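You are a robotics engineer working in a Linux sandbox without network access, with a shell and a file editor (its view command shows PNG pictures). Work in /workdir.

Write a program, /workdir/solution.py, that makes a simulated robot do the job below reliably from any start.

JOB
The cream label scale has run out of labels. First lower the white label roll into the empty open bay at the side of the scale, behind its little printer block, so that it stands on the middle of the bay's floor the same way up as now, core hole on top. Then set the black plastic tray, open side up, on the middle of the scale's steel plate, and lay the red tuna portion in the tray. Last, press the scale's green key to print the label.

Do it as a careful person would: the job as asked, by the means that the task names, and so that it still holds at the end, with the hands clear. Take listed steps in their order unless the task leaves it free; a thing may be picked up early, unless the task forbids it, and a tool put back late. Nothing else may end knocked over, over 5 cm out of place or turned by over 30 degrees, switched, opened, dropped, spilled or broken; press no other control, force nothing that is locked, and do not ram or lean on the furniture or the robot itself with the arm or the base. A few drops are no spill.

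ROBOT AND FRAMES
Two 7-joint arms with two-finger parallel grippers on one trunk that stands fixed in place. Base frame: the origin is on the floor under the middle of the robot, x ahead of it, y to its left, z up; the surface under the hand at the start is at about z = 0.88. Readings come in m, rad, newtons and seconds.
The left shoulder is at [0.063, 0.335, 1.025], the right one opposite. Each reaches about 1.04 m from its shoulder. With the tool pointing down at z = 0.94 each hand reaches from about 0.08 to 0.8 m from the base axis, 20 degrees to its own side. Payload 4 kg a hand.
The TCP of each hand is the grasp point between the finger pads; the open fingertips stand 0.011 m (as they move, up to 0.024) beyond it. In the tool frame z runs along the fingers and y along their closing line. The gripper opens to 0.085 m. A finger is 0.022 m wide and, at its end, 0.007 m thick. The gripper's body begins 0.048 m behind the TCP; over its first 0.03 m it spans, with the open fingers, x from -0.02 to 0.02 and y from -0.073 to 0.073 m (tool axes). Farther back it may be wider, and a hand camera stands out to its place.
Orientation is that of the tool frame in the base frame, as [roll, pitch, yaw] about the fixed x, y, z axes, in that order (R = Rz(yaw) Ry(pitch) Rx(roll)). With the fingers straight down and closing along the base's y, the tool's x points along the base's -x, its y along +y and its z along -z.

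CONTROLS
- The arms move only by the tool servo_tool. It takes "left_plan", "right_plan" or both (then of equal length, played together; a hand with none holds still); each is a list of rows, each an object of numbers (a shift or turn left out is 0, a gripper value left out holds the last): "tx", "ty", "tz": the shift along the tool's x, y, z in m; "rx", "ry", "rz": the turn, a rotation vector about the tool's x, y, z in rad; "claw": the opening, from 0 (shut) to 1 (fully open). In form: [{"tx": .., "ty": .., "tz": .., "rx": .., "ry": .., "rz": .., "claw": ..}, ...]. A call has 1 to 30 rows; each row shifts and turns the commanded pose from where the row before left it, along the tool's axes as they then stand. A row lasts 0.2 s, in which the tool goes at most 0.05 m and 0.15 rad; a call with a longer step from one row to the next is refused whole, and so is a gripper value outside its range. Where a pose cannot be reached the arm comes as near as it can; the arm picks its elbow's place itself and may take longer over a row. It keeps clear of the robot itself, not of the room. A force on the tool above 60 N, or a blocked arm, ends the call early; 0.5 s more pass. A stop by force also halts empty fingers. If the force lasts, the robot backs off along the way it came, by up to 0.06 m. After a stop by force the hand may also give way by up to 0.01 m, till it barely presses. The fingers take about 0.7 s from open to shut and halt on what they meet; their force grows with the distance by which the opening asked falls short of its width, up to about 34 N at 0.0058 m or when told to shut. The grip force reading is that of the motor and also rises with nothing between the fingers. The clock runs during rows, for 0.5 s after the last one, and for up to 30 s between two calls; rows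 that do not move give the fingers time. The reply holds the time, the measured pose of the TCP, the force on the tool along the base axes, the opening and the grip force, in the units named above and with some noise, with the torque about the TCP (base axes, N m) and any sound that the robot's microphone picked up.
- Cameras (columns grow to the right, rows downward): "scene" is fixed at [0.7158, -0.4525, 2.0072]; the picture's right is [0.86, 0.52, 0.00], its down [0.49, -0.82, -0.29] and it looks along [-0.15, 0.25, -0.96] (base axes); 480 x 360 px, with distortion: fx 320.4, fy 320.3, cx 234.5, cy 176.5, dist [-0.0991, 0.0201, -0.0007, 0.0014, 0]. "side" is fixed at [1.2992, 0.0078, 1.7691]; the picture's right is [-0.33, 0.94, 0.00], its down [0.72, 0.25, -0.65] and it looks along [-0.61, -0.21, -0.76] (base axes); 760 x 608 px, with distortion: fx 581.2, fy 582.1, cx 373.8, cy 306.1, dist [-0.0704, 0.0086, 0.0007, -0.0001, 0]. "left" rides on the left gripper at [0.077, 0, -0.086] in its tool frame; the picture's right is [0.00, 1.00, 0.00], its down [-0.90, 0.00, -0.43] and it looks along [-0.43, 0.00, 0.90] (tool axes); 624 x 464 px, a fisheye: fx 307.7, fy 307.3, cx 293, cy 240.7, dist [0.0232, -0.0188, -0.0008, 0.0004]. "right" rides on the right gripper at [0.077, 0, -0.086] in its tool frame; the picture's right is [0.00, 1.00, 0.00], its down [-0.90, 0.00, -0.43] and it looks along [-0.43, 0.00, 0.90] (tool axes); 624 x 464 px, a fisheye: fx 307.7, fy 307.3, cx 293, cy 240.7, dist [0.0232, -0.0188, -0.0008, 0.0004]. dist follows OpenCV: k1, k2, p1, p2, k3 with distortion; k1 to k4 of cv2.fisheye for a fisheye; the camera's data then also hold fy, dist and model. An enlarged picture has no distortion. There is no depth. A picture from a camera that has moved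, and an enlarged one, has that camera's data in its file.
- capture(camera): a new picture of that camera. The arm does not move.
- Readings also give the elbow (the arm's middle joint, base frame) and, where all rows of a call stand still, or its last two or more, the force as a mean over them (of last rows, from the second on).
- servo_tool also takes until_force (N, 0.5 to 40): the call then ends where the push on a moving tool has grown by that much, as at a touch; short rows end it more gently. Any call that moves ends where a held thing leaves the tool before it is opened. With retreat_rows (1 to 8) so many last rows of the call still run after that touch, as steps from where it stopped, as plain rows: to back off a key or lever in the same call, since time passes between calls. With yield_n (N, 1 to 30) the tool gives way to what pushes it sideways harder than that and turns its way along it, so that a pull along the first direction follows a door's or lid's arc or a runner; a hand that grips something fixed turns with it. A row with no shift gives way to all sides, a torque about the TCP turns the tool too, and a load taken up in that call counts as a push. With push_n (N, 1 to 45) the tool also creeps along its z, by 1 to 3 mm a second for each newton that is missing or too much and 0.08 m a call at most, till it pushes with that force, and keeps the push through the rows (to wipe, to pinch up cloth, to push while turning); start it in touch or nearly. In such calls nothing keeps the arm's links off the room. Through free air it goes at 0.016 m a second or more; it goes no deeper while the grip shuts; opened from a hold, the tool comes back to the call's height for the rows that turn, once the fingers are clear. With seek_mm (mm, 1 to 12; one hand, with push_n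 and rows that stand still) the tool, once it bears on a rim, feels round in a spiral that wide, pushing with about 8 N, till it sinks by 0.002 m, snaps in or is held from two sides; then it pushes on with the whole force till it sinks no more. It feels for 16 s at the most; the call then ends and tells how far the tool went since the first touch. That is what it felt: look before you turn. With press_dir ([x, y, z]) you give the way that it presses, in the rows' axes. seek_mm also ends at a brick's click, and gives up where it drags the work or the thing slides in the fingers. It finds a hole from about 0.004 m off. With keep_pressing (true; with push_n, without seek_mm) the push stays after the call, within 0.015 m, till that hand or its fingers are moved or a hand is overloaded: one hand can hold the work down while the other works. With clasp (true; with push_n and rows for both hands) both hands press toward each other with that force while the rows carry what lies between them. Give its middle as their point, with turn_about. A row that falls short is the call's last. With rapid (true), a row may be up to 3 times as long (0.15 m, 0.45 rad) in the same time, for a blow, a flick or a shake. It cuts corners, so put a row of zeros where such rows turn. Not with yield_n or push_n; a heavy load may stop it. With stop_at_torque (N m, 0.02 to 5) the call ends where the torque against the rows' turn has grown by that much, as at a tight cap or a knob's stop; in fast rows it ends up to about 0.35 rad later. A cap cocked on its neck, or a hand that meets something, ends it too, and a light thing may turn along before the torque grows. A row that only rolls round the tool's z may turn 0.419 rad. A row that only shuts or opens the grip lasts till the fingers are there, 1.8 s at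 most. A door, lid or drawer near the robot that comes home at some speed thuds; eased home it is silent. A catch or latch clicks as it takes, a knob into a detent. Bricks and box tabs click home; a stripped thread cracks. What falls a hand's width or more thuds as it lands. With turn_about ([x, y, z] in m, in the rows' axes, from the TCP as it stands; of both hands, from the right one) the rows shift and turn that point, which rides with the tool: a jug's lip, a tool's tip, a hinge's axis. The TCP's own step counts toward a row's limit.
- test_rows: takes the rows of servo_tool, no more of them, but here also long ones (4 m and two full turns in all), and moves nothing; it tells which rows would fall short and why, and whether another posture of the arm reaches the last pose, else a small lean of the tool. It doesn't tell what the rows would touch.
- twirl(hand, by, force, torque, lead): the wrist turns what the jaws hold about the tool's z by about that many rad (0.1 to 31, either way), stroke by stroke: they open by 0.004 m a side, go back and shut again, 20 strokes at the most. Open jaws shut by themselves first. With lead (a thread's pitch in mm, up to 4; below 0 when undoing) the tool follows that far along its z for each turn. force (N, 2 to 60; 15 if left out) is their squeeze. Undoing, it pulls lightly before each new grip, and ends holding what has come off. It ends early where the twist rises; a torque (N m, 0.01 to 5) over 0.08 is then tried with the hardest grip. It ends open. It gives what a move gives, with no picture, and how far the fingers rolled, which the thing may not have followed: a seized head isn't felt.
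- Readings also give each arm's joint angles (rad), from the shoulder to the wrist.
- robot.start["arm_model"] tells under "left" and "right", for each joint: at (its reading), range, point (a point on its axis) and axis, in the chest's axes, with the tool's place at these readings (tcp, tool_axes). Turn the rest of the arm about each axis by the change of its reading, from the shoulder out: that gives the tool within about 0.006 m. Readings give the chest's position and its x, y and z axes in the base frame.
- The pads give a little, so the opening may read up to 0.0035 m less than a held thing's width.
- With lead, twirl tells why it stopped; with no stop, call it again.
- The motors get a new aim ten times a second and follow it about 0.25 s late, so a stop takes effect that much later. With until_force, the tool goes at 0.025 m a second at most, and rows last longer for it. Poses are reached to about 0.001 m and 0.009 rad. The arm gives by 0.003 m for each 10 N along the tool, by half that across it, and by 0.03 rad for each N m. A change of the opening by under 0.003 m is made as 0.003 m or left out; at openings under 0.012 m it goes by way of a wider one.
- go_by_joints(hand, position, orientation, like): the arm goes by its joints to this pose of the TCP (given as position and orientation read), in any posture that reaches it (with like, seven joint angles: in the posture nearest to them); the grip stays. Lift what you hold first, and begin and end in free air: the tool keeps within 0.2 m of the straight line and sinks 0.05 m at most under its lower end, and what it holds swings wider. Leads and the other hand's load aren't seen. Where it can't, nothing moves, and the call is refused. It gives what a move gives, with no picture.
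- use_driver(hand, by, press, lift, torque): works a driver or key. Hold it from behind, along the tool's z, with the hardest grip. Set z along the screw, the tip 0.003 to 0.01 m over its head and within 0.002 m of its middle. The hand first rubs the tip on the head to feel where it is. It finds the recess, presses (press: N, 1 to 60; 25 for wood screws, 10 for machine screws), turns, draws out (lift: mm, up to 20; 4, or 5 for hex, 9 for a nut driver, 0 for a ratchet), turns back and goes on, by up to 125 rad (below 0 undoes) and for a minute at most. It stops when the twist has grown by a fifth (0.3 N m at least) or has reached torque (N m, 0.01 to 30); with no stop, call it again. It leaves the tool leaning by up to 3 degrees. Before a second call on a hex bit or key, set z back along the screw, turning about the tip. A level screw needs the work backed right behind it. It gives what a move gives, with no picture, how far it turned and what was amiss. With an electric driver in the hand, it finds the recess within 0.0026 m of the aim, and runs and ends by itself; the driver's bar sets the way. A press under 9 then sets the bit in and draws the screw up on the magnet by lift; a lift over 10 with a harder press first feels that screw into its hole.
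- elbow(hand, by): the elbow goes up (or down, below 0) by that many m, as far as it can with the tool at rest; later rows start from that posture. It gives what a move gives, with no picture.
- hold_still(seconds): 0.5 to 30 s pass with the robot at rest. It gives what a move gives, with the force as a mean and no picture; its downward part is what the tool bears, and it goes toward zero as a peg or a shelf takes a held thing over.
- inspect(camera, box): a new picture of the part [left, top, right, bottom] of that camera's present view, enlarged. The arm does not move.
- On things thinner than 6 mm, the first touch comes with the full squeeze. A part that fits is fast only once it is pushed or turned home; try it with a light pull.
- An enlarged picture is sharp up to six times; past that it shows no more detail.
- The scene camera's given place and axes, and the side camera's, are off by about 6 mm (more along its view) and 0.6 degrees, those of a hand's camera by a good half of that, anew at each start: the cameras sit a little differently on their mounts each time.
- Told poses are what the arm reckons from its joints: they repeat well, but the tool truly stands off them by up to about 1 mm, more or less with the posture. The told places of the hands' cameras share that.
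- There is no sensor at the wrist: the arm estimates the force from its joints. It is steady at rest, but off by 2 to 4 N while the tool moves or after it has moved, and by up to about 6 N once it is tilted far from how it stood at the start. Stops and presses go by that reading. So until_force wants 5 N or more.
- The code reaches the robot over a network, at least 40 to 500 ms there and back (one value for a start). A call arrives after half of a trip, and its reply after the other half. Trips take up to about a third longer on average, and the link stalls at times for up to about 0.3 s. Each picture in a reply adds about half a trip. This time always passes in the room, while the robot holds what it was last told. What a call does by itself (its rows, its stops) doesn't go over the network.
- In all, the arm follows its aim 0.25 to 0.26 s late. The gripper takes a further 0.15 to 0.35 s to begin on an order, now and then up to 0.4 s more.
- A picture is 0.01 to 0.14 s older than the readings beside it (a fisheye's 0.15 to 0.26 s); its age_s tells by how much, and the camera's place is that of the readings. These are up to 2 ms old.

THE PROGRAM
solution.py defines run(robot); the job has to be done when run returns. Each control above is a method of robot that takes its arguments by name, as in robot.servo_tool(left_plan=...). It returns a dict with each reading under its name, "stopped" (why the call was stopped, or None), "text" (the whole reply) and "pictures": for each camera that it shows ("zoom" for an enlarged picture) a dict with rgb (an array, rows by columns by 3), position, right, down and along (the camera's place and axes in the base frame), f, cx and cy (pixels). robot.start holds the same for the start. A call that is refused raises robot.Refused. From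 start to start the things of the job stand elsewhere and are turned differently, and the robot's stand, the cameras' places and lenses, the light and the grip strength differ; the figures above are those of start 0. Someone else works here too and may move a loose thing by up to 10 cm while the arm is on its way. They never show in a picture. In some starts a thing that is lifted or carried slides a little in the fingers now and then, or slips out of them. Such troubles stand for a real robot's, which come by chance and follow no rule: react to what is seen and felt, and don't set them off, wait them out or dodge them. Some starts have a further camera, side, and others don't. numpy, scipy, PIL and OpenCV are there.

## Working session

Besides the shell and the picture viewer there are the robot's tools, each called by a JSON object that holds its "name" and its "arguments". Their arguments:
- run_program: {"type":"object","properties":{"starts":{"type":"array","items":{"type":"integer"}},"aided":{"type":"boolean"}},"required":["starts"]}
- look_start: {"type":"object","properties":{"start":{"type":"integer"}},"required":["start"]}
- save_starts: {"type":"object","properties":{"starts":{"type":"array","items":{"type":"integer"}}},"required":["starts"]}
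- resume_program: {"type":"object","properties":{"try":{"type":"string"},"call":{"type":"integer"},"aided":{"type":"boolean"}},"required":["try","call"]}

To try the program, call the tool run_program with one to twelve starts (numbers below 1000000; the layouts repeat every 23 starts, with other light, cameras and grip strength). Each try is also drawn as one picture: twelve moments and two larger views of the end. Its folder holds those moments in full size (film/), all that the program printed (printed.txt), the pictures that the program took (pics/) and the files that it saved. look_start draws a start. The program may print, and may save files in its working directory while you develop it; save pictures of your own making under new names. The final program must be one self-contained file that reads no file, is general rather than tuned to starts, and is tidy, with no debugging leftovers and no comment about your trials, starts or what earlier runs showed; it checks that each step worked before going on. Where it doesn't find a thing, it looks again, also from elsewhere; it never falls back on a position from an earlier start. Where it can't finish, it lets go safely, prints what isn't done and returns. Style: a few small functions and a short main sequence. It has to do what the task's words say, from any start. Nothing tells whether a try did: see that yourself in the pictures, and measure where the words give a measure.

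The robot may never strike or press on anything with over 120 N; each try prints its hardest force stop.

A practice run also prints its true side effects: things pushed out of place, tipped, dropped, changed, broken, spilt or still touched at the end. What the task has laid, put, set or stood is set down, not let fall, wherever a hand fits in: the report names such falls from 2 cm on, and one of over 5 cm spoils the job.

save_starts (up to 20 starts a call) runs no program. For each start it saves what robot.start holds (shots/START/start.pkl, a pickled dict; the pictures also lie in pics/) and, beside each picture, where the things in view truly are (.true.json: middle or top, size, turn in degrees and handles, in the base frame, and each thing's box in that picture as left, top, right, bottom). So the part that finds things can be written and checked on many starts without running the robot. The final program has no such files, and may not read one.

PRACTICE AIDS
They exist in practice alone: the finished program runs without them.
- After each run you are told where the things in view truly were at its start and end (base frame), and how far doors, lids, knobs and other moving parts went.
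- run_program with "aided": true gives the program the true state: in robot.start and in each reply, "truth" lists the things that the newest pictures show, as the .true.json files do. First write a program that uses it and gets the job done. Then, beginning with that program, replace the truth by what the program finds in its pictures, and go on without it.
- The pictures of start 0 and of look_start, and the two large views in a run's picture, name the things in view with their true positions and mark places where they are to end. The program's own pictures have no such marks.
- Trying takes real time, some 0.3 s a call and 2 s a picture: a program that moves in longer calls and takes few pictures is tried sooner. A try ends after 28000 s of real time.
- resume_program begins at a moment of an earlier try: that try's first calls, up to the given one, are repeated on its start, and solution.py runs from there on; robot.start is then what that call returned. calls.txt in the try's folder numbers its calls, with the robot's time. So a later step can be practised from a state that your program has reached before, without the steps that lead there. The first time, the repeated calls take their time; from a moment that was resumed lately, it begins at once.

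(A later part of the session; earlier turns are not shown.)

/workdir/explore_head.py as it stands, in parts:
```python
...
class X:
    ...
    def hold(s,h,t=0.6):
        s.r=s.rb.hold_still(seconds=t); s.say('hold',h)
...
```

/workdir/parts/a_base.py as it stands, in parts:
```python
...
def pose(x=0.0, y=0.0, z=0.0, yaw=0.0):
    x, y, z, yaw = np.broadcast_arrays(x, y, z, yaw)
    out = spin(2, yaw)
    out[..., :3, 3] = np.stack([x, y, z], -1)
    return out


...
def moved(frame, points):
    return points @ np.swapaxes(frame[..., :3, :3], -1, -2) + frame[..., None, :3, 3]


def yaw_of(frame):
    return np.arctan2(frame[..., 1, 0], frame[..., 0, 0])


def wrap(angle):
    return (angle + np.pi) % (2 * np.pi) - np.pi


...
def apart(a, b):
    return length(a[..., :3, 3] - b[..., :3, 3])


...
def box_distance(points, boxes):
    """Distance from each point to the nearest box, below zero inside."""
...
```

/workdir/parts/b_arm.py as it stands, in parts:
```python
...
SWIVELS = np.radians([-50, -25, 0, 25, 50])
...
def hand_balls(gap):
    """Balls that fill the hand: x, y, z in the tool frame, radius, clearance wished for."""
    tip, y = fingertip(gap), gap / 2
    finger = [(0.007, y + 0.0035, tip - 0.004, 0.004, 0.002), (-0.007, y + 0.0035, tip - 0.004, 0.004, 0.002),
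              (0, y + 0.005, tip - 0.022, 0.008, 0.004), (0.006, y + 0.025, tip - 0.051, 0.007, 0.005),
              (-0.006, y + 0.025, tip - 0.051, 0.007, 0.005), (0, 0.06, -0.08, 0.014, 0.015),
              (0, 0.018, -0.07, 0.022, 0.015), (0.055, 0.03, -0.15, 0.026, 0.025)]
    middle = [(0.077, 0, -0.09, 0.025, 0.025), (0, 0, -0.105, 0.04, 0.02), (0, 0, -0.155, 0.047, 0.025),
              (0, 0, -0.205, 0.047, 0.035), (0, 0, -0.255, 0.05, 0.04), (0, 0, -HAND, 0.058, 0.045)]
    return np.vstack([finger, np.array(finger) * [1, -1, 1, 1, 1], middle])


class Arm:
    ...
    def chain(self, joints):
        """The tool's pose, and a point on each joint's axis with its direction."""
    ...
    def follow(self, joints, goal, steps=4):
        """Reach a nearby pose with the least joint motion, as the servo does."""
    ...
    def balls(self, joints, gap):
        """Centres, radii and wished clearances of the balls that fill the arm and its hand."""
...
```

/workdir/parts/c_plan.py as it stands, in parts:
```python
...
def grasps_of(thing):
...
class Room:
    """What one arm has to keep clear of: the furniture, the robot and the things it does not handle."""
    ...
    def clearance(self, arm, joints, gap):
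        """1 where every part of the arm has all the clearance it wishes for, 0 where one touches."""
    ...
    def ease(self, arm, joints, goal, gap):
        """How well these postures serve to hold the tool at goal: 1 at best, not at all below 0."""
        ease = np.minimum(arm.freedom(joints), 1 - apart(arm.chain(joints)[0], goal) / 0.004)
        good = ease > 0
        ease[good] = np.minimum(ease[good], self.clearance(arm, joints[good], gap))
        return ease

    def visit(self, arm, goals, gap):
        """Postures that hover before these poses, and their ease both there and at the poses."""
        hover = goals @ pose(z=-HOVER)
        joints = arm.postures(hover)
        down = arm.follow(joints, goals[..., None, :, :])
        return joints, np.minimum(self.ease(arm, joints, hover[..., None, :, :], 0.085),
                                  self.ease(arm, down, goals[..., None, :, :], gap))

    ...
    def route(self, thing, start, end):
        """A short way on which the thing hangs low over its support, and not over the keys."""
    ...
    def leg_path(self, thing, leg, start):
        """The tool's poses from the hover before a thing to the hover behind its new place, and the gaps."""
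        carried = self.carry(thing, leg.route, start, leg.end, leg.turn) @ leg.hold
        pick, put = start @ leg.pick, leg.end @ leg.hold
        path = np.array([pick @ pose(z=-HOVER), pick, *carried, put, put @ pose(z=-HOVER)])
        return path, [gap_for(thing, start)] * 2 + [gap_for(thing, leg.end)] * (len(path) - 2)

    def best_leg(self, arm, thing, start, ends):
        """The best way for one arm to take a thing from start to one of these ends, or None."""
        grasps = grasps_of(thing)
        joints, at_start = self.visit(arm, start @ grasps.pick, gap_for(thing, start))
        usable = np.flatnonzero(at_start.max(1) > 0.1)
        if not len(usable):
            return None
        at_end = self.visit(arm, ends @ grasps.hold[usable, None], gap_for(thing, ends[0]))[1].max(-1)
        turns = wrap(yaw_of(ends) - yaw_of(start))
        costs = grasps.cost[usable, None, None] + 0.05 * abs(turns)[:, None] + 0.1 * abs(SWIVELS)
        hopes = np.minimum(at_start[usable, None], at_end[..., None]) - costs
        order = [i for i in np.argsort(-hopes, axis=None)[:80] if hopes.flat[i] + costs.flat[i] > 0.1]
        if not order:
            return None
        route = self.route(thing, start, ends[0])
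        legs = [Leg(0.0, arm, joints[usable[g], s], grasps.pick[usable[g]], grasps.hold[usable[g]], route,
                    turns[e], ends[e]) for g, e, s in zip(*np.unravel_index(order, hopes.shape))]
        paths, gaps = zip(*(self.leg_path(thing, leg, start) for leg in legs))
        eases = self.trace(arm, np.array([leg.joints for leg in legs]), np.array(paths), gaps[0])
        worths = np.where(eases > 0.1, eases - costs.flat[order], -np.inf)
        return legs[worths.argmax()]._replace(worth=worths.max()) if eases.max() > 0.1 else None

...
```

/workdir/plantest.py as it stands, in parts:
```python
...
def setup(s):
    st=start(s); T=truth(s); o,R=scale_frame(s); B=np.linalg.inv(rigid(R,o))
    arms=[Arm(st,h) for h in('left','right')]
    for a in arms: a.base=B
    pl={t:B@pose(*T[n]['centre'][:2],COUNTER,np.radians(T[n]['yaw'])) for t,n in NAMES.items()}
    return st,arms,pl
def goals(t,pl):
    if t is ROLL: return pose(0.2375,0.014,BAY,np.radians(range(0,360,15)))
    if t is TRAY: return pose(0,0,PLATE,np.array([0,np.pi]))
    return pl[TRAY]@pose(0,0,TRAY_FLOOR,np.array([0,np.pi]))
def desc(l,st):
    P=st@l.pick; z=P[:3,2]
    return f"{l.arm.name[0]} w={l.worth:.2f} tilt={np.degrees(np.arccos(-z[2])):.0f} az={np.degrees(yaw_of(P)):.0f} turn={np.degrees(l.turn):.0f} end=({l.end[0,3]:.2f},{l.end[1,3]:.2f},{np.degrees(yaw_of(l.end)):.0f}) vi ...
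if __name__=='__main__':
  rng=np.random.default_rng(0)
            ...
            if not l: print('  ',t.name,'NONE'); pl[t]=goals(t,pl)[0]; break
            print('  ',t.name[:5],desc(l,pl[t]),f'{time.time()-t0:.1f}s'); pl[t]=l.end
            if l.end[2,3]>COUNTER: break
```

```bash
cd /workdir && python - <<'E'
p='parts/b_arm.py'; s=open(p).read()
s=s.replace("(0.006, y + 0.025, tip - 0.051, 0.007, 0.005)","(0.006, y + 0.025, tip - 0.051, 0.006, 0.003)").replace("(-0.006, y + 0.025, tip - 0.051, 0.007, 0.005)","(-0.006, y + 0.025, tip - 0.051, 0.006, 0.003)")
open(p,'w').write(s)
p='parts/c_plan.py'; s=open(p).read()
s=s.replace("""        costs = grasps.cost[usable, None, None] + 0.05 * abs(turns)[:, None] + 0.1 * abs(SWIVELS)
""","""        askew = abs(np.sin(turns - turns[0])) * (thing is not ROLL)
        costs = grasps.cost[usable, None, None] + (0.05 * abs(turns) + 0.4 * askew)[:, None] + 0.1 * abs(SWIVELS)
""")
open(p,'w').write(s)
s=open('plantest.py').read()
s=s.replace("np.array([0,np.pi])","np.radians([0,180,15,195,-15,165])")
s=s.replace("if __name__","""def why(room,arm,q,goal,gap):
    room_=np.minimum(q-arm.limits[:,0],arm.limits[:,1]-q)/[.6,.4,.6,.3,.6,.15,.5]
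    c,r,w=arm.balls(q,gap); free=np.array([box_distance(moved(np.linalg.inv(f),c),b) for f,b in room.solids]); e=(free.min(0)-r)/w; i=e.argmin()
    return f"q={q.round(2)} lim j{room_.argmin()+1} {room_.min():.2f} elbow {(q[3]-.15)/.5:.2f} wrist {(abs(q[5])-.1)/.5:.2f} err {apart(arm.chain(q)[0],goal):.4f} ball {i} solid {free[:,i].argmin()} e={e[i]:.2f} at {c[i].round(3)} clear {room.clearance(arm,q[None],gap)[0]:.2f}"
def explain(room,l,t,st):
    path,gaps=room.leg_path(t,l,st); q=l.joints; out=[]
    for k,(P,g) in enumerate(zip(path,gaps)):
        q=l.arm.follow(q,P); out.append((room.ease(l.arm,q[None],P,g)[0],k,why(room,l.arm,q,P,g)))
    return '      worst %.2f step %d %s'%min(out)
if __name__""")
s=s.replace("; pl[t]=l.end","\n            if l.worth<0.55: print(explain(rooms[l.arm],l,t,pl[t]))\n            pl[t]=l.end")
open('plantest.py','w').write(s)
E
export OMP_NUM_THREADS=1; (python plantest.py 0 1 2 3 4 5 6 7 8 9 10 > /tmp/p1.txt 2>&1 &  python plantest.py 11 12 13 14 15 16 17 18 19 20 21 22 > /tmp/p2.txt 2>&1; wait); cat /tmp/p1.txt /tmp/p2.txt
```

```text
start 0
   label l w=0.35 tilt=32 az=136 turn=-1 end=(0.42,0.02,75) via=[] q=[ 0.8  0.5 -0.   1.5 -0.5  0.8  1. ] 3.4s
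      worst 0.46 step 1 q=[ 0.87  0.67 -0.03  1.46 -0.55  0.62  1.05] lim j4 3.56 elbow 2.62 wrist 1.04 err 0.0000 ball 26 solid 0 e=0.46 at [0.366 0.178 1.04 ] clear 0.46
   label r w=0.96 tilt=0 az=30 turn=0 end=(0.24,0.01,75) via=[] q=[-0.   0.5 -0.8  1.4  0.4  1.4  2.1] 2.5s
   tray l w=0.93 tilt=8 az=168 turn=-78 end=(0.45,-0.20,90) via=[] q=[0.7 0.6 0.  1.2 0.1 1.4 0.3] 11.6s
   tray r w=0.54 tilt=41 az=-83 turn=-75 end=(0.00,0.00,15) via=[1, 3] q=[ 0.1  0.8 -1.3  1.7  1.5  0.9 -1.1] 0.5s
      worst 1.00 step 27 q=[-0.07  0.87 -0.95  0.83  1.35  1.45 -1.06] lim j4 2.66 elbow 1.37 wrist 2.71 err 0.0000 ball 7 solid 0 e=1.95 at [0.285 0.136 1.314] clear 1.00
   tuna NONE
start 1
   label l w=0.45 tilt=32 az=134 turn=1 end=(0.24,0.01,165) via=[] q=[ 0.7  0.2  0.   1.9 -0.7  0.8  1.3] 0.8s
      worst 0.56 step 1 q=[ 0.72  0.41 -0.09  1.96 -0.81  0.5   1.47] lim j4 1.89 elbow 3.63 wrist 0.80 err 0.0000 ball 26 solid 0 e=0.56 at [0.459 0.176 1.04 ] clear 0.56
   tray r w=0.57 tilt=41 az=-161 turn=-41 end=(0.00,0.00,-15) via=[] q=[ 0.5  0.9 -1.1  1.3  1.5  1.6 -2.1] 0.2s
   tuna l w=0.80 tilt=27 az=-99 turn=-111 end=(0.42,0.02,-30) via=[] q=[-0.   0.9 -0.6  0.9  0.8  1.2 -1.1] 9.7s
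   tuna r w=0.49 tilt=27 az=-30 turn=-150 end=(0.00,0.00,-180) via=[] q=[-0.3  0.6 -0.8  1.5 -0.1  1.1  1.4] 0.4s
      worst 0.82 step 25 q=[ 0.23  0.85  0.24  0.56  0.18  1.44 -0.88] lim j4 1.75 elbow 0.82 wrist 2.69 err 0.0000 ball 8 solid 0 e=0.98 at [0.219 0.098 1.334] clear 0.98
start 2
   label r w=0.95 tilt=0 az=24 turn=6 end=(0.24,0.01,165) via=[] q=[ 0.   0.6 -0.7  1.3  0.4  1.4  2.1] 2.4s
   tray r w=0.48 tilt=41 az=-108 turn=-94 end=(0.00,0.00,165) via=[3] q=[-0.4  0.8 -1.4  1.9  1.4  0.7 -1.1] 0.3s
      worst 0.96 step 1 q=[-0.2   0.89 -1.16  1.83  1.62  0.58 -1.28] lim j4 2.33 elbow 3.36 wrist 0.96 err 0.0000 ball 9 solid 0 e=1.84 at [0.4   0.148 1.183] clear 1.00
   tuna l w=0.95 tilt=15 az=-87 turn=-33 end=(0.45,-0.20,60) via=[] q=[ 0.2  0.7 -0.   1.   0.2  1.3 -1.1] 8.8s
   tuna r w=0.32 tilt=36 az=-120 turn=-60 end=(0.00,0.00,-0) via=[3] q=[ 0.2  0.9 -1.2  1.5  1.5  1.2 -1.4] 8.0s
      worst 0.66 step 26 q=[-0.14  1.01 -0.97  0.81  1.38  1.42 -1.33] lim j4 2.59 elbow 1.33 wrist 2.65 err 0.0000 ball 14 solid 3 e=0.66 at [0.03  0.061 1.038] clear 0.66
start 3
   label l w=1.00 tilt=0 az=49 turn=-4 end=(0.24,0.01,15) via=[2] q=[-0.2  0.2  0.   1.7 -0.   1.2  2.5] 1.6s
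   tray l w=0.74 tilt=29 az=-45 turn=-131 end=(0.00,0.00,0) via=[0, 3] q=[-0.7  0.7 -0.6  1.2  0.9  1.6 -2.3] 0.3s
   tuna l w=0.99 tilt=0 az=-100 turn=10 end=(0.42,0.02,90) via=[] q=[-1.2  0.6  0.   1.1 -0.   1.4 -0.2] 2.9s
   tuna l w=0.82 tilt=36 az=90 turn=90 end=(0.00,0.00,180) via=[] q=[-0.4  0.3  0.   1.9 -0.6  1.3  2.3] 0.3s
start 4
   label l w=1.00 tilt=0 az=-49 turn=4 end=(0.24,0.01,-30) via=[] q=[-0.   0.   0.   1.9 -0.   1.2 -2.2] 1.9s
   tray l w=0.81 tilt=29 az=-73 turn=-103 end=(0.00,0.00,180) via=[3] q=[ 0.   0.3  0.   1.7  0.6  1.1 -2.1] 0.8s
   tuna l w=0.64 tilt=27 az=-96 turn=-54 end=(0.42,0.02,-150) via=[] q=[-0.9  1.  -1.   0.7  1.2  1.5 -1.2] 3.4s
   tuna l w=0.73 tilt=36 az=30 turn=150 end=(0.00,0.00,-0) via=[] q=[-0.4  0.8 -0.6  1.2  0.   1.7  2.4] 0.3s
start 5
   label l w=1.00 tilt=0 az=47 turn=-2 end=(0.24,0.01,90) via=[] q=[ 0.2 -0.   0.   2.   0.   1.2  2.2] 1.7s
   tray l w=0.96 tilt=8 az=-102 turn=42 end=(0.44,-0.08,-60) via=[] q=[-0.9  0.2  0.   1.8 -0.1  1.1 -0.4] 3.4s
   tray l w=0.81 tilt=41 az=127 turn=60 end=(0.00,0.00,0) via=[3] q=[-0.8  0.5  0.   1.5 -0.6  1.4  2. ] 0.3s
   tuna l w=0.80 tilt=36 az=173 turn=7 end=(0.00,0.00,180) via=[3] q=[-1.1  0.7  0.   1.2 -0.7  1.1  1.5] 0.3s
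start 6
   label r w=0.95 tilt=0 az=-25 turn=-5 end=(0.24,0.01,150) via=[] q=[-0.2  0.4 -1.   1.6  0.4  1.3  1.1] 1.4s
   tray l w=0.95 tilt=8 az=-59 turn=-61 end=(0.45,-0.20,60) via=[] q=[ 0.3  0.6 -0.   1.1  0.   1.3 -1.7] 6.5s
   tray r w=0.40 tilt=41 az=-127 turn=-75 end=(0.00,0.00,-15) via=[3] q=[ 0.1  0.6 -0.8  1.7  1.2  0.6 -1.4] 0.2s
      worst 0.76 step 0 q=[ 0.08  0.56 -0.82  1.72  1.23  0.59 -1.39] lim j4 2.69 elbow 3.15 wrist 0.98 err 0.0000 ball 8 solid 0 e=0.76 at [0.453 0.189 1.292] clear 0.76
   tuna l w=0.70 tilt=55 az=-85 turn=-35 end=(0.45,-0.20,60) via=[] q=[ 0.1  1.  -0.5  1.   1.5  1.2 -1.8] 8.1s
   tuna r w=0.32 tilt=36 az=-120 turn=-60 end=(0.00,0.00,0) via=[3] q=[ 0.2  0.9 -1.2  1.5  1.5  1.2 -1.4] 6.9s
      worst 0.66 step 26 q=[-0.13  1.01 -0.96  0.81  1.38  1.42 -1.33] lim j4 2.59 elbow 1.32 wrist 2.64 err 0.0000 ball 14 solid 3 e=0.66 at [0.03  0.061 1.038] clear 0.66
start 7
   label l w=0.89 tilt=25 az=-155 turn=-25 end=(0.24,0.01,-105) via=[2] q=[ 1.3  0.2  0.   1.8  0.5  0.9 -1.2] 1.4s
   tray r w=0.30 tilt=29 az=-93 turn=-106 end=(0.00,0.00,-15) via=[1, 3] q=[-0.   0.9 -1.1  1.1  0.7  1.  -0.1] 5.8s
      worst 0.74 step 25 q=[-0.16  0.62 -0.43  1.17  0.72  1.17 -1.46] lim j7 3.19 elbow 2.03 wrist 2.15 err 0.0000 ball 17 solid 0 e=0.74 at [0.086 0.101 1.203] clear 0.74
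   tuna l w=0.79 tilt=45 az=-110 turn=-10 end=(0.45,-0.20,-120) via=[] q=[ 0.3  1.  -0.5  0.9  1.2  1.1 -1.4] 9.8s
   tuna r w=0.55 tilt=36 az=-120 turn=-75 end=(0.00,0.00,165) via=[3] q=[ 0.1  0.8 -1.3  1.7  1.5  1.2 -1.5] 0.3s
      worst 0.80 step 19 q=[ 0.16  0.98 -0.9   0.55  1.37  1.78 -1.5 ] lim j4 1.72 elbow 0.80 wrist 3.35 err 0.0000 ball 1 solid 0 e=1.25 at [0.459 0.341 1.129] clear 1.00
start 8
   label r w=0.96 tilt=0 az=29 turn=1 end=(0.24,0.01,135) via=[] q=[-0.2  0.5 -0.9  1.5  0.4  1.3  2.2] 1.7s
   tray r w=0.19 tilt=41 az=-180 turn=-22 end=(0.00,0.00,165) via=[3] q=[ 0.3  0.8 -1.3  1.8  1.3  1.8 -2.6] 3.1s
      worst 0.54 step 0 q=[ 0.35  0.81 -1.33  1.75  1.3   1.8  -2.62] lim j7 0.88 elbow 3.20 wrist 3.40 err 0.0000 ball 7 solid 0 e=0.54 at [0.527 0.14  1.284] clear 0.54
   tuna l w=0.94 tilt=27 az=-113 turn=-7 end=(0.45,-0.20,-120) via=[] q=[ 0.4  0.8 -0.   1.   0.4  1.1 -0.9] 10.4s
   tuna r w=0.55 tilt=36 az=-120 turn=-75 end=(0.00,0.00,165) via=[3] q=[ 0.1  0.8 -1.3  1.7  1.5  1.2 -1.5] 0.3s
      worst 0.80 step 19 q=[ 0.16  0.98 -0.9   0.55  1.37  1.78 -1.5 ] lim j4 1.71 elbow 0.80 wrist 3.35 err 0.0000 ball 1 solid 0 e=1.25 at [0.459 0.341 1.129] clear 1.00
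start 9
   label l w=0.83 tilt=32 az=52 turn=68 end=(0.24,0.01,-165) via=[] q=[-0.   0.4  0.   1.7 -0.4  1.5  2.4] 0.7s
   tray l w=0.88 tilt=29 az=159 turn=25 end=(0.00,0.00,180) via=[] q=[-1.   0.5  0.   1.4 -0.5  1.3  1.6] 0.3s
   tuna l w=0.75 tilt=36 az=-108 turn=-72 end=(0.00,0.00,180) via=[0, 3] q=[-0.9  0.9 -1.1  1.2  1.5  1.3 -1.5] 0.3s
start 10
   label l w=0.90 tilt=25 az=163 turn=17 end=(0.24,0.01,-90) via=[2] q=[ 0.1  0.5  0.   1.4 -0.4  1.   1.1] 0.9s
   tray l w=0.93 tilt=17 az=-109 turn=21 end=(0.45,-0.20,90) via=[] q=[ 0.1  0.9 -0.   0.7  0.   1.3 -0.6] 7.1s
   tray r w=0.54 tilt=41 az=-83 turn=-75 end=(0.00,0.00,15) via=[1, 3] q=[ 0.1  0.8 -1.3  1.7  1.5  0.9 -1.1] 0.3s
      worst 1.00 step 27 q=[-0.07  0.87 -0.94  0.83  1.35  1.45 -1.05] lim j4 2.66 elbow 1.37 wrist 2.70 err 0.0000 ball 7 solid 0 e=1.95 at [0.285 0.136 1.314] clear 1.00
   tuna l w=0.76 tilt=45 az=-163 turn=-47 end=(0.44,-0.08,-30) via=[] q=[-0.   0.9  0.5  1.  -1.2  1.   1.3] 10.0s
   tuna r w=0.53 tilt=27 az=-30 turn=-150 end=(0.00,0.00,180) via=[1, 3] q=[-0.3  0.9 -1.2  1.3  0.4  1.2  1.1] 0.4s
      worst 0.91 step 26 q=[ 0.01  0.81 -0.11  0.84  0.47  1.2  -0.97] lim j4 2.70 elbow 1.39 wrist 2.20 err 0.0000 ball 8 solid 0 e=0.91 at [0.221 0.099 1.299] clear 0.91
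start 11
   label l w=0.99 tilt=0 az=52 turn=-7 end=(0.24,0.01,135) via=[] q=[ 0.3  0.3  0.   1.6 -0.   1.3  2. ] 1.9s
   tray l w=0.61 tilt=29 az=91 turn=10 end=(0.00,0.00,15) via=[3] q=[-1.9  0.4 -1.3  2.  -0.1  1.2  2.1] 0.5s
   tuna l w=0.82 tilt=36 az=-121 turn=-44 end=(0.00,0.00,15) via=[0, 3] q=[-1.6  0.4 -1.3  2.1  1.3  0.8 -1.5] 0.4s
start 12
   label l w=1.00 tilt=0 az=49 turn=-4 end=(0.24,0.01,60) via=[2] q=[-0.2  0.1 -0.   1.8  0.   1.2  2.5] 2.2s
   tray l w=0.89 tilt=29 az=-166 turn=-10 end=(0.00,0.00,0) via=[3] q=[-1.   0.4 -0.   1.6 -0.6  0.9  1.1] 0.4s
   tuna l w=0.62 tilt=36 az=-122 turn=-58 end=(0.00,0.00,180) via=[0, 3] q=[-1.   1.  -1.1  1.2  1.4  1.1 -1.2] 0.3s
start 13
   label l w=0.55 tilt=32 az=42 turn=78 end=(0.24,0.01,165) via=[] q=[-0.1  0.4  0.   1.6 -0.3  1.6  2.6] 0.4s
      worst 0.73 step 1 q=[ 0.    0.45 -0.03  1.89 -0.38  1.25  2.59] lim j7 0.94 elbow 3.48 wrist 2.30 err 0.0000 ball 26 solid 0 e=0.73 at [0.547 0.172 1.04 ] clear 0.73
   tray l w=0.72 tilt=29 az=173 turn=26 end=(0.00,0.00,-165) via=[2] q=[-1.2  0.2  0.   1.9 -0.6  1.2  1.6] 0.3s
   tuna l w=0.46 tilt=36 az=-93 turn=-72 end=(0.00,0.00,-165) via=[1, 3] q=[-0.6  0.9 -0.5  1.   1.1  1.3 -1.5] 0.2s
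      worst 0.66 step 8 q=[-0.73  0.55 -0.61  1.88  1.27  0.83 -1.84] lim j4 2.18 elbow 3.45 wrist 1.46 err 0.0000 ball 15 solid 0 e=0.66 at [ 0.318 -0.178  0.995] clear 0.66
start 14
   label r w=0.91 tilt=0 az=46 turn=-1 end=(0.24,0.01,150) via=[] q=[ 0.1  0.8 -1.3  1.3  0.7  1.6  1.9] 1.6s
   tray l w=0.92 tilt=8 az=151 turn=-91 end=(0.45,-0.20,60) via=[] q=[ 0.5  0.7 -0.   1.   0.1  1.4  0.8] 4.2s
   tray r w=0.40 tilt=41 az=-127 turn=-75 end=(0.00,0.00,-15) via=[3] q=[ 0.1  0.6 -0.8  1.7  1.2  0.6 -1.4] 0.3s
      worst 0.76 step 0 q=[ 0.08  0.56 -0.82  1.72  1.23  0.59 -1.39] lim j4 2.69 elbow 3.15 wrist 0.98 err 0.0000 ball 8 solid 0 e=0.76 at [0.453 0.189 1.292] clear 0.76
   tuna l w=0.72 tilt=27 az=169 turn=71 end=(0.45,-0.20,-120) via=[] q=[-0.2  1.   0.   0.6 -0.4  1.4  1.2] 9.5s
   tuna r w=0.32 tilt=36 az=-120 turn=-60 end=(0.00,0.00,-180) via=[3] q=[ 0.2  0.9 -1.2  1.5  1.5  1.2 -1.4] 7.4s
      worst 0.66 step 26 q=[-0.13  1.01 -0.96  0.81  1.38  1.42 -1.33] lim j4 2.59 elbow 1.32 wrist 2.64 err 0.0000 ball 14 solid 3 e=0.66 at [0.03  0.061 1.038] clear 0.66
start 15
   label r w=0.95 tilt=0 az=-47 turn=2 end=(0.24,0.01,-165) via=[] q=[ 0.3  0.7 -0.7  1.1  0.4  1.5  0.7] 2.0s
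   tray l w=0.95 tilt=8 az=-173 turn=53 end=(0.45,-0.20,60) via=[] q=[ 0.2  0.8  0.   0.7 -0.1  1.7  0.4] 6.4s
   tray r w=0.40 tilt=41 az=-127 turn=-75 end=(0.00,0.00,-15) via=[3] q=[ 0.1  0.6 -0.8  1.7  1.2  0.6 -1.4] 0.2s
      worst 0.75 step 0 q=[ 0.08  0.56 -0.82  1.73  1.23  0.59 -1.39] lim j4 2.68 elbow 3.15 wrist 0.98 err 0.0000 ball 8 solid 0 e=0.75 at [0.453 0.189 1.292] clear 0.75
   tuna l w=0.98 tilt=15 az=-116 turn=-4 end=(0.45,-0.20,-120) via=[] q=[ 0.2  0.7 -0.   1.1  0.1  1.2 -0.5] 10.0s
   tuna r w=0.32 tilt=36 az=-120 turn=-60 end=(0.00,0.00,-180) via=[3] q=[ 0.2  0.9 -1.2  1.5  1.5  1.2 -1.4] 8.9s
      worst 0.66 step 26 q=[-0.14  1.01 -0.96  0.81  1.38  1.42 -1.33] lim j4 2.59 elbow 1.33 wrist 2.64 err 0.0000 ball 14 solid 3 e=0.66 at [0.03  0.061 1.038] clear 0.66
start 16
   label l w=0.99 tilt=0 az=-61 turn=16 end=(0.24,0.01,180) via=[] q=[ 0.2  0.2  0.   1.7 -0.   1.2 -2.3] 1.5s
   tray l w=0.79 tilt=41 az=110 turn=77 end=(0.00,0.00,0) via=[3] q=[-0.9  0.8  0.   1.  -0.4  1.8  2.2] 0.4s
   tuna l w=0.77 tilt=36 az=-125 turn=-55 end=(0.00,0.00,180) via=[0, 3] q=[-1.1  0.9 -1.2  1.4  1.4  1.1 -1.3] 0.3s
start 17
   label l w=0.99 tilt=0 az=-51 turn=6 end=(0.24,0.01,60) via=[] q=[-0.2 -0.   0.   2.   0.   1.2 -2. ] 1.8s
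   tray l w=0.94 tilt=8 az=89 turn=1 end=(0.42,0.02,-90) via=[1] q=[-0.5  0.8  0.   0.8  0.1  1.7  2.1] 0.9s
   tray l w=0.82 tilt=29 az=94 turn=90 end=(0.00,0.00,0) via=[] q=[-0.3  0.5  0.   1.4 -0.4  1.5  2. ] 0.4s
   tuna l w=0.85 tilt=36 az=174 turn=6 end=(0.00,0.00,0) via=[3] q=[-0.8  0.7  0.6  1.3 -1.1  1.3  1.7] 0.5s
start 18
   label l w=0.80 tilt=32 az=36 turn=84 end=(0.24,0.01,-30) via=[] q=[ 0.1  0.7  0.   1.2 -0.4  1.7  2.5] 0.6s
   tray l w=0.90 tilt=29 az=-177 turn=1 end=(0.00,0.00,0) via=[0, 3] q=[-1.3  0.4  0.   1.6 -0.6  1.2  1.5] 0.3s
   tuna l w=0.77 tilt=36 az=-78 turn=-102 end=(0.00,0.00,180) via=[3] q=[-0.8  0.8 -0.6  1.1  1.1  1.3 -1.6] 0.3s
start 19
   label r w=0.95 tilt=0 az=-40 turn=-5 end=(0.24,0.01,-135) via=[] q=[-0.1  0.5 -0.8  1.4  0.4  1.4  0.9] 1.7s
   tray l w=0.97 tilt=8 az=-159 turn=39 end=(0.45,-0.20,-120) via=[] q=[ 0.3  0.7  0.   1.  -0.1  1.5  0.1] 5.3s
   tray r w=0.40 tilt=41 az=-127 turn=-75 end=(0.00,0.00,165) via=[3] q=[ 0.1  0.6 -0.8  1.7  1.2  0.6 -1.4] 0.6s
      worst 0.76 step 25 q=[-0.05  0.73 -0.44  1.08  1.01  1.21 -1.65] lim j7 2.82 elbow 1.87 wrist 2.22 err 0.0000 ball 17 solid 0 e=0.76 at [0.083 0.1   1.195] clear 0.76
   tuna NONE
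start 20
   label l w=0.91 tilt=25 az=175 turn=5 end=(0.24,0.01,165) via=[2] q=[ 0.4  0.5 -0.   1.5 -0.2  0.8  0.6] 1.5s
   tray r w=0.32 tilt=41 az=-112 turn=-90 end=(0.00,0.00,-15) via=[1, 3] q=[ 0.1  0.9 -1.1  1.4  1.3  0.8 -1. ] 4.0s
      worst 0.73 step 9 q=[-0.01  0.55 -1.    1.63  1.22  0.93 -1.55] lim j4 3.00 elbow 2.96 wrist 1.65 err 0.0000 ball 8 solid 0 e=0.73 at [0.452 0.197 1.326] clear 0.73
   tuna l w=0.72 tilt=55 az=-116 turn=-4 end=(0.45,-0.20,-120) via=[] q=[ 0.2  1.  -0.5  1.1  1.5  0.9 -1.6] 8.3s
   tuna r w=0.32 tilt=36 az=-120 turn=-60 end=(0.00,0.00,-180) via=[3] q=[ 0.2  0.9 -1.2  1.5  1.5  1.2 -1.4] 7.6s
      worst 0.66 step 26 q=[-0.13  1.01 -0.96  0.81  1.37  1.42 -1.33] lim j4 2.60 elbow 1.33 wrist 2.64 err 0.0000 ball 14 solid 3 e=0.66 at [0.03  0.061 1.038] clear 0.66
start 21
   label l w=1.00 tilt=0 az=46 turn=-1 end=(0.24,0.01,-120) via=[] q=[ 0.4  0.1  0.   1.8 -0.   1.2  1.9] 1.6s
   tray l w=0.48 tilt=29 az=83 turn=116 end=(0.00,0.00,15) via=[3] q=[-0.9  0.9 -0.5  0.8  0.1  1.9  2.1] 0.6s
      worst 0.89 step 0 q=[-0.85  0.88 -0.53  0.83  0.09  1.91  2.15] lim j6 0.89 elbow 1.35 wrist 3.62 err 0.0000 ball 0 solid 1 e=2.12 at [ 0.71  -0.137  1.106] clear 1.00
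   tuna l w=0.55 tilt=27 az=-146 turn=-34 end=(0.00,0.00,180) via=[0, 3] q=[-0.6  0.5  0.9  1.7 -0.9  1.   1.3] 0.4s
start 22
   label l w=1.00 tilt=0 az=40 turn=5 end=(0.24,0.01,180) via=[2] q=[ 0.3 -0.  -0.   1.9 -0.   1.2  2.2] 1.5s
   tray l w=0.53 tilt=41 az=-91 turn=-111 end=(0.00,0.00,-15) via=[0, 1, 3] q=[-0.4  0.8 -0.6  1.1  1.1  1.6 -1.8] 0.3s
      worst 0.97 step 17 q=[-0.91  0.39 -1.15  1.87  1.02  0.59 -0.74] lim j4 2.20 elbow 3.44 wrist 0.97 err 0.0000 ball 0 solid 1 e=2.80 at [ 0.797 -0.051  1.142] clear 1.00
   tuna l w=0.50 tilt=36 az=-85 turn=55 end=(0.45,-0.20,150) via=[] q=[-0.3  1.1 -0.   0.5  0.6  1.5 -1.4] 9.7s
      worst 0.65 step 0 q=[-0.28  1.07 -0.    0.47  0.62  1.48 -1.4 ] lim j4 1.46 elbow 0.65 wrist 2.76 err 0.0000 ball 0 solid 1 e=1.88 at [ 0.715 -0.046  1.086] clear 1.00
   tuna l w=0.66 tilt=36 az=150 turn=15 end=(0.00,0.00,165) via=[1, 3] q=[-1.1  0.3  0.   2.  -0.7  1.1  2.1] 0.3s
```

```bash
cd /workdir && cat > /tmp/b.py <<'E'
import sys; sys.path.insert(0,'/workdir')
from plantest import *
np.set_printoptions(linewidth=200,suppress=True)
for s in [0,19]:
    st,arms,pl=setup(s); a,b=arms
    room=Room({ROLL:pose(0.2375,0.014,BAY),TRAY:pose(0,0,PLATE)},b,b.rest); g=grasps_of(TUNA); G=pl[TUNA]@g.pick
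    q,e=room.visit(a,G,0.085)
    for i in np.argsort(-e.max(1))[:5]:
        w=e[i].argmax(); d=a.follow(q[i,w],G[i]); print(s,e[i].round(2),'tilt',np.degrees(np.arccos(-G[i][2,2])).round(),g.cost[i].round(2)); print('   ',why(room,a,q[i,w],G[i]@pose(z=-HOVER),0.085)); print('   ',why(room,a,d,G[i],0.085))
    for (x,y),yaw in product(SPOTS[:4],np.radians([0,30,60,90,120,150])):
        l=room.best_leg(a,TUNA,pl[TUNA],pose(x,y,COUNTER,yaw+np.array([0,np.pi])))
        print(x,y,np.degrees(yaw).round(),l and desc(l,pl[TUNA]))
E
python /tmp/b.py
```

```text
0 [0.96 1.   1.   1.   1.  ] tilt 55.0 0.67
    q=[ 0.23  0.98  0.53  1.08 -1.53  1.08  1.71] lim j5 2.55 elbow 1.86 wrist 1.96 err 0.0000 ball 0 solid 1 e=2.04 at [ 0.934 -0.065  1.094] clear 1.00
    q=[ 0.28  1.17  0.52  0.82 -1.55  0.99  1.58] lim j5 2.51 elbow 1.33 wrist 1.77 err 0.0000 ball 0 solid 1 e=1.72 at [ 0.922 -0.067  1.073] clear 1.00
0 [0.98 1.   1.   1.   1.  ] tilt 55.0 0.49
    q=[ 0.24  0.99  0.52  1.04 -1.52  1.07  1.68] lim j5 2.56 elbow 1.79 wrist 1.94 err 0.0000 ball 0 solid 1 e=2.02 at [ 0.933 -0.065  1.093] clear 1.00
    q=[ 0.28  1.2   0.52  0.76 -1.53  0.98  1.53] lim j4 2.41 elbow 1.22 wrist 1.76 err 0.0000 ball 0 solid 1 e=1.68 at [ 0.921 -0.068  1.07 ] clear 1.00
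0 [0.79 0.81 0.84 0.86 0.88] tilt 45.0 0.59
    q=[ 0.38  1.08  0.99  0.85  1.54 -1.31 -1.75] lim j5 2.52 elbow 1.40 wrist 2.42 err 0.0000 ball 0 solid 1 e=1.84 at [ 0.92  -0.056  1.082] clear 1.00
    q=[ 0.36  1.27  0.97  0.59  1.5  -1.19 -1.9 ] lim j4 1.85 elbow 0.88 wrist 2.18 err 0.0000 ball 0 solid 1 e=1.53 at [ 0.914 -0.061  1.061] clear 1.00
0 [0.61 0.63 0.66 0.69 0.7 ] tilt 45.0 0.41
    q=[ 0.37  1.1   0.98  0.8   1.55 -1.3  -1.8 ] lim j5 2.51 elbow 1.29 wrist 2.40 err 0.0000 ball 0 solid 1 e=1.81 at [ 0.92  -0.056  1.081] clear 1.00
    q=[ 0.34  1.29  0.96  0.5   1.52 -1.18 -1.96] lim j4 1.55 elbow 0.70 wrist 2.16 err 0.0000 ball 0 solid 1 e=1.50 at [ 0.914 -0.064  1.058] clear 1.00
0 [-0.36 -0.33 -0.31 -0.28 -0.26] tilt 36.0 0.54
    q=[ 0.3   1.13  0.93  0.47 -1.37  1.38  1.06] lim j4 1.46 elbow 0.64 wrist 2.57 err 0.0000 ball 0 solid 1 e=1.78 at [ 0.922 -0.065  1.077] clear 1.00
    q=[ 0.2   1.37  0.94  0.02 -1.39  1.3   0.8 ] lim j4 -0.06 elbow -0.26 wrist 2.41 err 0.0012 ball 0 solid 1 e=1.40 at [ 0.921 -0.08   1.048] clear 1.00
0.42 0.02 0.0 None
0.42 0.02 30.0 None
0.42 0.02 60.0 None
0.42 0.02 90.0 None
0.42 0.02 120.0 None
0.42 0.02 150.0 None
0.43 0.08 0.0 None
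0.43 0.08 30.0 None
0.43 0.08 60.0 None
0.43 0.08 90.0 None
0.43 0.08 120.0 None
0.43 0.08 150.0 None
0.44 -0.08 0.0 None
0.44 -0.08 30.0 None
0.44 -0.08 60.0 None
0.44 -0.08 90.0 None
0.44 -0.08 120.0 None
0.44 -0.08 150.0 None
0.45 -0.2 0.0 None
0.45 -0.2 30.0 None
0.45 -0.2 60.0 None
0.45 -0.2 90.0 None
0.45 -0.2 120.0 None
0.45 -0.2 150.0 None
19 [0.56 0.39 0.74 1.   1.  ] tilt 55.0 0.67
    q=[ 0.51  1.09  1.01  1.13  1.28 -0.98 -1.71] lim j7 2.69 elbow 1.95 wrist 1.76 err 0.0000 ball 0 solid 1 e=1.79 at [0.914 0.008 1.082] clear 1.00
    q=[ 0.42  1.31  1.    0.71  1.31 -0.86 -1.96] lim j7 2.18 elbow 1.12 wrist 1.51 err 0.0000 ball 0 solid 1 e=1.44 at [ 0.909 -0.005  1.056] clear 1.00
19 [0.6  0.44 0.75 0.92 0.93] tilt 55.0 0.49
    q=[ 0.5   1.1   1.    1.07  1.3  -0.96 -1.75] lim j7 2.61 elbow 1.84 wrist 1.72 err 0.0000 ball 0 solid 1 e=1.76 at [0.913 0.006 1.08 ] clear 1.00
    q=[ 0.39  1.33  1.01  0.61  1.35 -0.84 -2.04] lim j4 1.93 elbow 0.93 wrist 1.48 err 0.0000 ball 0 solid 1 e=1.41 at [ 0.909 -0.008  1.053] clear 1.00
19 [0.16 0.17 0.2  0.23 0.25] tilt 45.0 0.59
    q=[ 0.43  1.1   0.98  0.81 -1.48  1.04  1.02] lim j4 2.58 elbow 1.32 wrist 1.87 err 0.0000 ball 0 solid 1 e=1.80 at [ 0.917 -0.     1.081] clear 1.00
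    q=[ 0.29  1.36  1.02  0.28 -1.45  0.98  0.69] lim j4 0.81 elbow 0.25 wrist 1.77 err 0.0000 ball 0 solid 1 e=1.40 at [ 0.915 -0.02   1.05 ] clear 1.00
19 [-0.09 -0.07 -0.04 -0.02 -0.  ] tilt 55.0 0.41
    q=[ 0.26  1.19  0.95  0.76  1.32 -1.22 -1.7 ] lim j4 2.42 elbow 1.22 wrist 2.23 err 0.0000 ball 0 solid 1 e=1.69 at [ 0.922 -0.02   1.07 ] clear 1.00
    q=[ 0.14  1.44  0.99  0.15  1.36 -1.04 -2.07] lim j4 0.38 elbow -0.00 wrist 1.87 err 0.0003 ball 0 solid 1 e=1.29 at [ 0.924 -0.036  1.039] clear 1.00
19 [-0.17 -0.19 -0.24 -0.25 -0.2 ] tilt 45.0 0.41
    q=[-0.09  1.16 -0.96  0.68  0.69  0.78  0.24] lim j4 2.15 elbow 1.06 wrist 1.35 err 0.0000 ball 0 solid 1 e=1.79 at [ 0.952 -0.048  1.076] clear 1.00
    q=[ 0.17  1.44 -1.01  0.07  0.67  0.94  0.48] lim j4 0.11 elbow -0.17 wrist 1.68 err 0.0045 ball 0 solid 1 e=1.34 at [ 0.922 -0.033  1.043] clear 1.00
0.42 0.02 0.0 None
0.42 0.02 30.0 None
0.42 0.02 60.0 None
0.42 0.02 90.0 None
0.42 0.02 120.0 None
0.42 0.02 150.0 None
0.43 0.08 0.0 None
0.43 0.08 30.0 None
0.43 0.08 60.0 None
0.43 0.08 90.0 None
0.43 0.08 120.0 None
0.43 0.08 150.0 None
0.44 -0.08 0.0 None
0.44 -0.08 30.0 None
0.44 -0.08 60.0 None
0.44 -0.08 90.0 None
0.44 -0.08 120.0 None
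0.44 -0.08 150.0 None
0.45 -0.2 0.0 None
0.45 -0.2 30.0 None
0.45 -0.2 60.0 None
0.45 -0.2 90.0 None
0.45 -0.2 120.0 None
0.45 -0.2 150.0 None
```

```bash
cd /workdir && cat > /tmp/b.py <<'E'
import sys; sys.path.insert(0,'/workdir')
from plantest import *
np.set_printoptions(linewidth=200,suppress=True)
for s in [0,19]:
    st,arms,pl=setup(s); a,b=arms
    room=Room({ROLL:pose(0.2375,0.014,BAY),TRAY:pose(0,0,PLATE)},b,b.rest); g=grasps_of(TUNA); G=pl[TUNA]@g.pick
    q,e=room.visit(a,G,0.085)
    i=np.argmax(e.max(1)-g.cost)
    for w in range(5):
      for yaw in (150,-30,-60,120):
        end=pose(0.45,-0.2,COUNTER,np.radians(yaw))
        l=Leg(0,a,q[i,w],g.pick[i],g.hold[i],room.route(TUNA,pl[TUNA],end),wrap(yaw_of(end)-yaw_of(pl[TUNA])),end)
        if abs(l.turn)<1.6: print(desc(l,pl[TUNA]),room.visit(a,end@g.hold[i],0.085)[1].round(2)); print(explain(room,l,TUNA,pl[TUNA]))
E
python /tmp/b.py
```

```text
l w=0.00 tilt=55 az=170 turn=-5 end=(0.45,-0.20,150) via=[] q=[-0.3  1.2 -1.   1.   0.1  0.6  1. ] [0.51 0.82 1.   1.   1.  ]
      worst -1.25 step 2 q=[ 0.05  1.46 -1.07  0.07  0.18  1.24  1.23] lim j4 0.12 elbow -0.16 wrist 2.28 err 0.0090 ball 0 solid 1 e=1.31 at [ 0.932 -0.094  1.04 ] clear 1.00
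l w=0.00 tilt=55 az=170 turn=-35 end=(0.45,-0.20,120) via=[] q=[-0.3  1.2 -1.   1.   0.1  0.6  1. ] [ 1.    1.    1.    1.   -0.12]
      worst -1.25 step 2 q=[ 0.05  1.46 -1.07  0.07  0.18  1.24  1.23] lim j4 0.12 elbow -0.16 wrist 2.28 err 0.0090 ball 0 solid 1 e=1.31 at [ 0.932 -0.094  1.04 ] clear 1.00
l w=0.00 tilt=55 az=170 turn=-5 end=(0.45,-0.20,150) via=[] q=[-0.2  1.  -0.5  1.  -0.6  0.6  1.4] [0.51 0.82 1.   1.   1.  ]
      worst -1.42 step 2 q=[ 0.06  1.43 -0.43  0.09 -0.46  1.24  1.26] lim j4 0.19 elbow -0.12 wrist 2.29 err 0.0097 ball 0 solid 1 e=1.35 at [ 0.932 -0.093  1.043] clear 1.00
l w=0.00 tilt=55 az=170 turn=-35 end=(0.45,-0.20,120) via=[] q=[-0.2  1.  -0.5  1.  -0.6  0.6  1.4] [ 1.    1.    1.    1.   -0.12]
      worst -1.42 step 2 q=[ 0.06  1.43 -0.43  0.09 -0.46  1.24  1.26] lim j4 0.19 elbow -0.12 wrist 2.29 err 0.0097 ball 0 solid 1 e=1.35 at [ 0.932 -0.093  1.043] clear 1.00
l w=0.00 tilt=55 az=170 turn=-5 end=(0.45,-0.20,150) via=[] q=[ 0.   1.   0.   1.  -1.1  0.8  1.6] [0.51 0.82 1.   1.   1.  ]
      worst -1.59 step 2 q=[ 0.08  1.41  0.08  0.11 -0.98  1.26  1.29] lim j4 0.26 elbow -0.07 wrist 2.32 err 0.0104 ball 0 solid 1 e=1.37 at [ 0.93  -0.091  1.044] clear 1.00
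l w=0.00 tilt=55 az=170 turn=-35 end=(0.45,-0.20,120) via=[] q=[ 0.   1.   0.   1.  -1.1  0.8  1.6] [ 1.    1.    1.    1.   -0.12]
      worst -1.59 step 2 q=[ 0.08  1.41  0.08  0.11 -0.98  1.26  1.29] lim j4 0.26 elbow -0.07 wrist 2.32 err 0.0104 ball 0 solid 1 e=1.37 at [ 0.93  -0.091  1.044] clear 1.00
l w=0.00 tilt=55 az=170 turn=-5 end=(0.45,-0.20,150) via=[] q=[ 0.2  1.   0.5  1.  -1.5  1.1  1.7] [0.51 0.82 1.   1.   1.  ]
      worst -1.68 step 2 q=[ 0.1   1.41  0.53  0.13 -1.44  1.29  1.3 ] lim j4 0.31 elbow -0.05 wrist 2.38 err 0.0107 ball 0 solid 1 e=1.36 at [ 0.928 -0.089  1.044] clear 1.00
l w=0.00 tilt=55 az=170 turn=-35 end=(0.45,-0.20,120) via=[] q=[ 0.2  1.   0.5  1.  -1.5  1.1  1.7] [ 1.    1.    1.    1.   -0.12]
      worst -1.68 step 2 q=[ 0.1   1.41  0.53  0.13 -1.44  1.29  1.3 ] lim j4 0.31 elbow -0.05 wrist 2.38 err 0.0107 ball 0 solid 1 e=1.36 at [ 0.928 -0.089  1.044] clear 1.00
l w=0.00 tilt=55 az=170 turn=-5 end=(0.45,-0.20,150) via=[] q=[ 0.4  1.1  1.   1.1  1.3 -1.3 -1.5] [0.51 0.82 1.   1.   1.  ]
      worst -1.67 step 2 q=[ 0.12  1.42  0.95  0.14  1.28 -1.32 -1.85] lim j4 0.34 elbow -0.03 wrist 2.44 err 0.0107 ball 0 solid 1 e=1.34 at [ 0.926 -0.087  1.043] clear 1.00
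l w=0.00 tilt=55 az=170 turn=-35 end=(0.45,-0.20,120) via=[] q=[ 0.4  1.1  1.   1.1  1.3 -1.3 -1.5] [ 1.    1.    1.    1.   -0.12]
      worst -1.67 step 2 q=[ 0.12  1.42  0.95  0.14  1.28 -1.32 -1.85] lim j4 0.34 elbow -0.03 wrist 2.44 err 0.0107 ball 0 solid 1 e=1.34 at [ 0.926 -0.087  1.043] clear 1.00
l w=0.00 tilt=55 az=-170 turn=-25 end=(0.45,-0.20,150) via=[] q=[-0.2  1.2 -1.   1.   0.8  0.4  0.1] [0.79 1.   1.   1.   1.  ]
      worst -0.47 step 2 q=[ 0.09  1.48 -1.47  0.04  0.74  0.97  0.94] lim j4 0.01 elbow -0.22 wrist 1.74 err 0.0059 ball 0 solid 1 e=1.28 at [ 0.929 -0.041  1.038] clear 1.00
l w=0.00 tilt=55 az=-170 turn=-55 end=(0.45,-0.20,120) via=[] q=[-0.2  1.2 -1.   1.   0.8  0.4  0.1] [ 1.    1.    1.    1.   -0.26]
      worst -0.47 step 2 q=[ 0.09  1.48 -1.47  0.04  0.74  0.97  0.94] lim j4 0.01 elbow -0.22 wrist 1.74 err 0.0059 ball 0 solid 1 e=1.28 at [ 0.929 -0.041  1.038] clear 1.00
l w=0.00 tilt=55 az=-170 turn=-25 end=(0.45,-0.20,150) via=[] q=[-0.1  1.  -0.5  1.  -0.2  0.3  0.8] [0.79 1.   1.   1.   1.  ]
      worst -2.13 step 2 q=[ 0.04  1.4  -0.6   0.21 -0.15  0.89  0.99] lim j4 0.59 elbow 0.13 wrist 1.58 err 0.0125 ball 0 solid 1 e=1.41 at [ 0.933 -0.044  1.048] clear 1.00
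l w=0.00 tilt=55 az=-170 turn=-55 end=(0.45,-0.20,120) via=[] q=[-0.1  1.  -0.5  1.  -0.2  0.3  0.8] [ 1.    1.    1.    1.   -0.26]
      worst -2.13 step 2 q=[ 0.04  1.4  -0.6   0.21 -0.15  0.89  0.99] lim j4 0.59 elbow 0.13 wrist 1.58 err 0.0125 ball 0 solid 1 e=1.41 at [ 0.933 -0.044  1.048] clear 1.00
l w=0.00 tilt=55 az=-170 turn=-25 end=(0.45,-0.20,150) via=[] q=[ 0.1  1.   0.   1.  -1.1  0.5  1.3] [0.79 1.   1.   1.   1.  ]
      worst -1.00 step 2 q=[ 0.1   1.4   0.16  0.14 -0.93  0.97  1.03] lim j4 0.35 elbow -0.02 wrist 1.73 err 0.0080 ball 0 solid 1 e=1.38 at [ 0.927 -0.038  1.045] clear 1.00
l w=0.00 tilt=55 az=-170 turn=-55 end=(0.45,-0.20,120) via=[] q=[ 0.1  1.   0.   1.  -1.1  0.5  1.3] [ 1.    1.    1.    1.   -0.26]
      worst -1.00 step 2 q=[ 0.1   1.4   0.16  0.14 -0.93  0.97  1.03] lim j4 0.35 elbow -0.02 wrist 1.73 err 0.0080 ball 0 solid 1 e=1.38 at [ 0.927 -0.038  1.045] clear 1.00
l w=0.00 tilt=55 az=-170 turn=-25 end=(0.45,-0.20,150) via=[] q=[ 0.3  1.   0.5  1.1 -1.5  0.7  1.4] [0.79 1.   1.   1.   1.  ]
      worst -0.80 step 2 q=[ 0.13  1.41  0.6   0.13 -1.38  1.    1.03] lim j4 0.31 elbow -0.04 wrist 1.80 err 0.0072 ball 0 solid 1 e=1.35 at [ 0.925 -0.036  1.044] clear 1.00
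l w=0.00 tilt=55 az=-170 turn=-55 end=(0.45,-0.20,120) via=[] q=[ 0.3  1.   0.5  1.1 -1.5  0.7  1.4] [ 1.    1.    1.    1.   -0.26]
      worst -0.80 step 2 q=[ 0.13  1.41  0.6   0.13 -1.38  1.    1.03] lim j4 0.31 elbow -0.04 wrist 1.80 err 0.0072 ball 0 solid 1 e=1.35 at [ 0.925 -0.036  1.044] clear 1.00
l w=0.00 tilt=55 az=-170 turn=-25 end=(0.45,-0.20,150) via=[] q=[ 0.5  1.1  1.   1.1  1.3 -1.  -1.7] [0.79 1.   1.   1.   1.  ]
      worst -0.52 step 2 q=[ 0.13  1.43  1.02  0.09  1.37 -1.03 -2.14] lim j4 0.20 elbow -0.11 wrist 1.85 err 0.0061 ball 0 solid 1 e=1.32 at [ 0.925 -0.036  1.041] clear 1.00
l w=0.00 tilt=55 az=-170 turn=-55 end=(0.45,-0.20,120) via=[] q=[ 0.5  1.1  1.   1.1  1.3 -1.  -1.7] [ 1.    1.    1.    1.   -0.26]
      worst -0.52 step 2 q=[ 0.13  1.43  1.02  0.09  1.37 -1.03 -2.14] lim j4 0.20 elbow -0.11 wrist 1.85 err 0.0061 ball 0 solid 1 e=1.32 at [ 0.925 -0.036  1.041] clear 1.00
```

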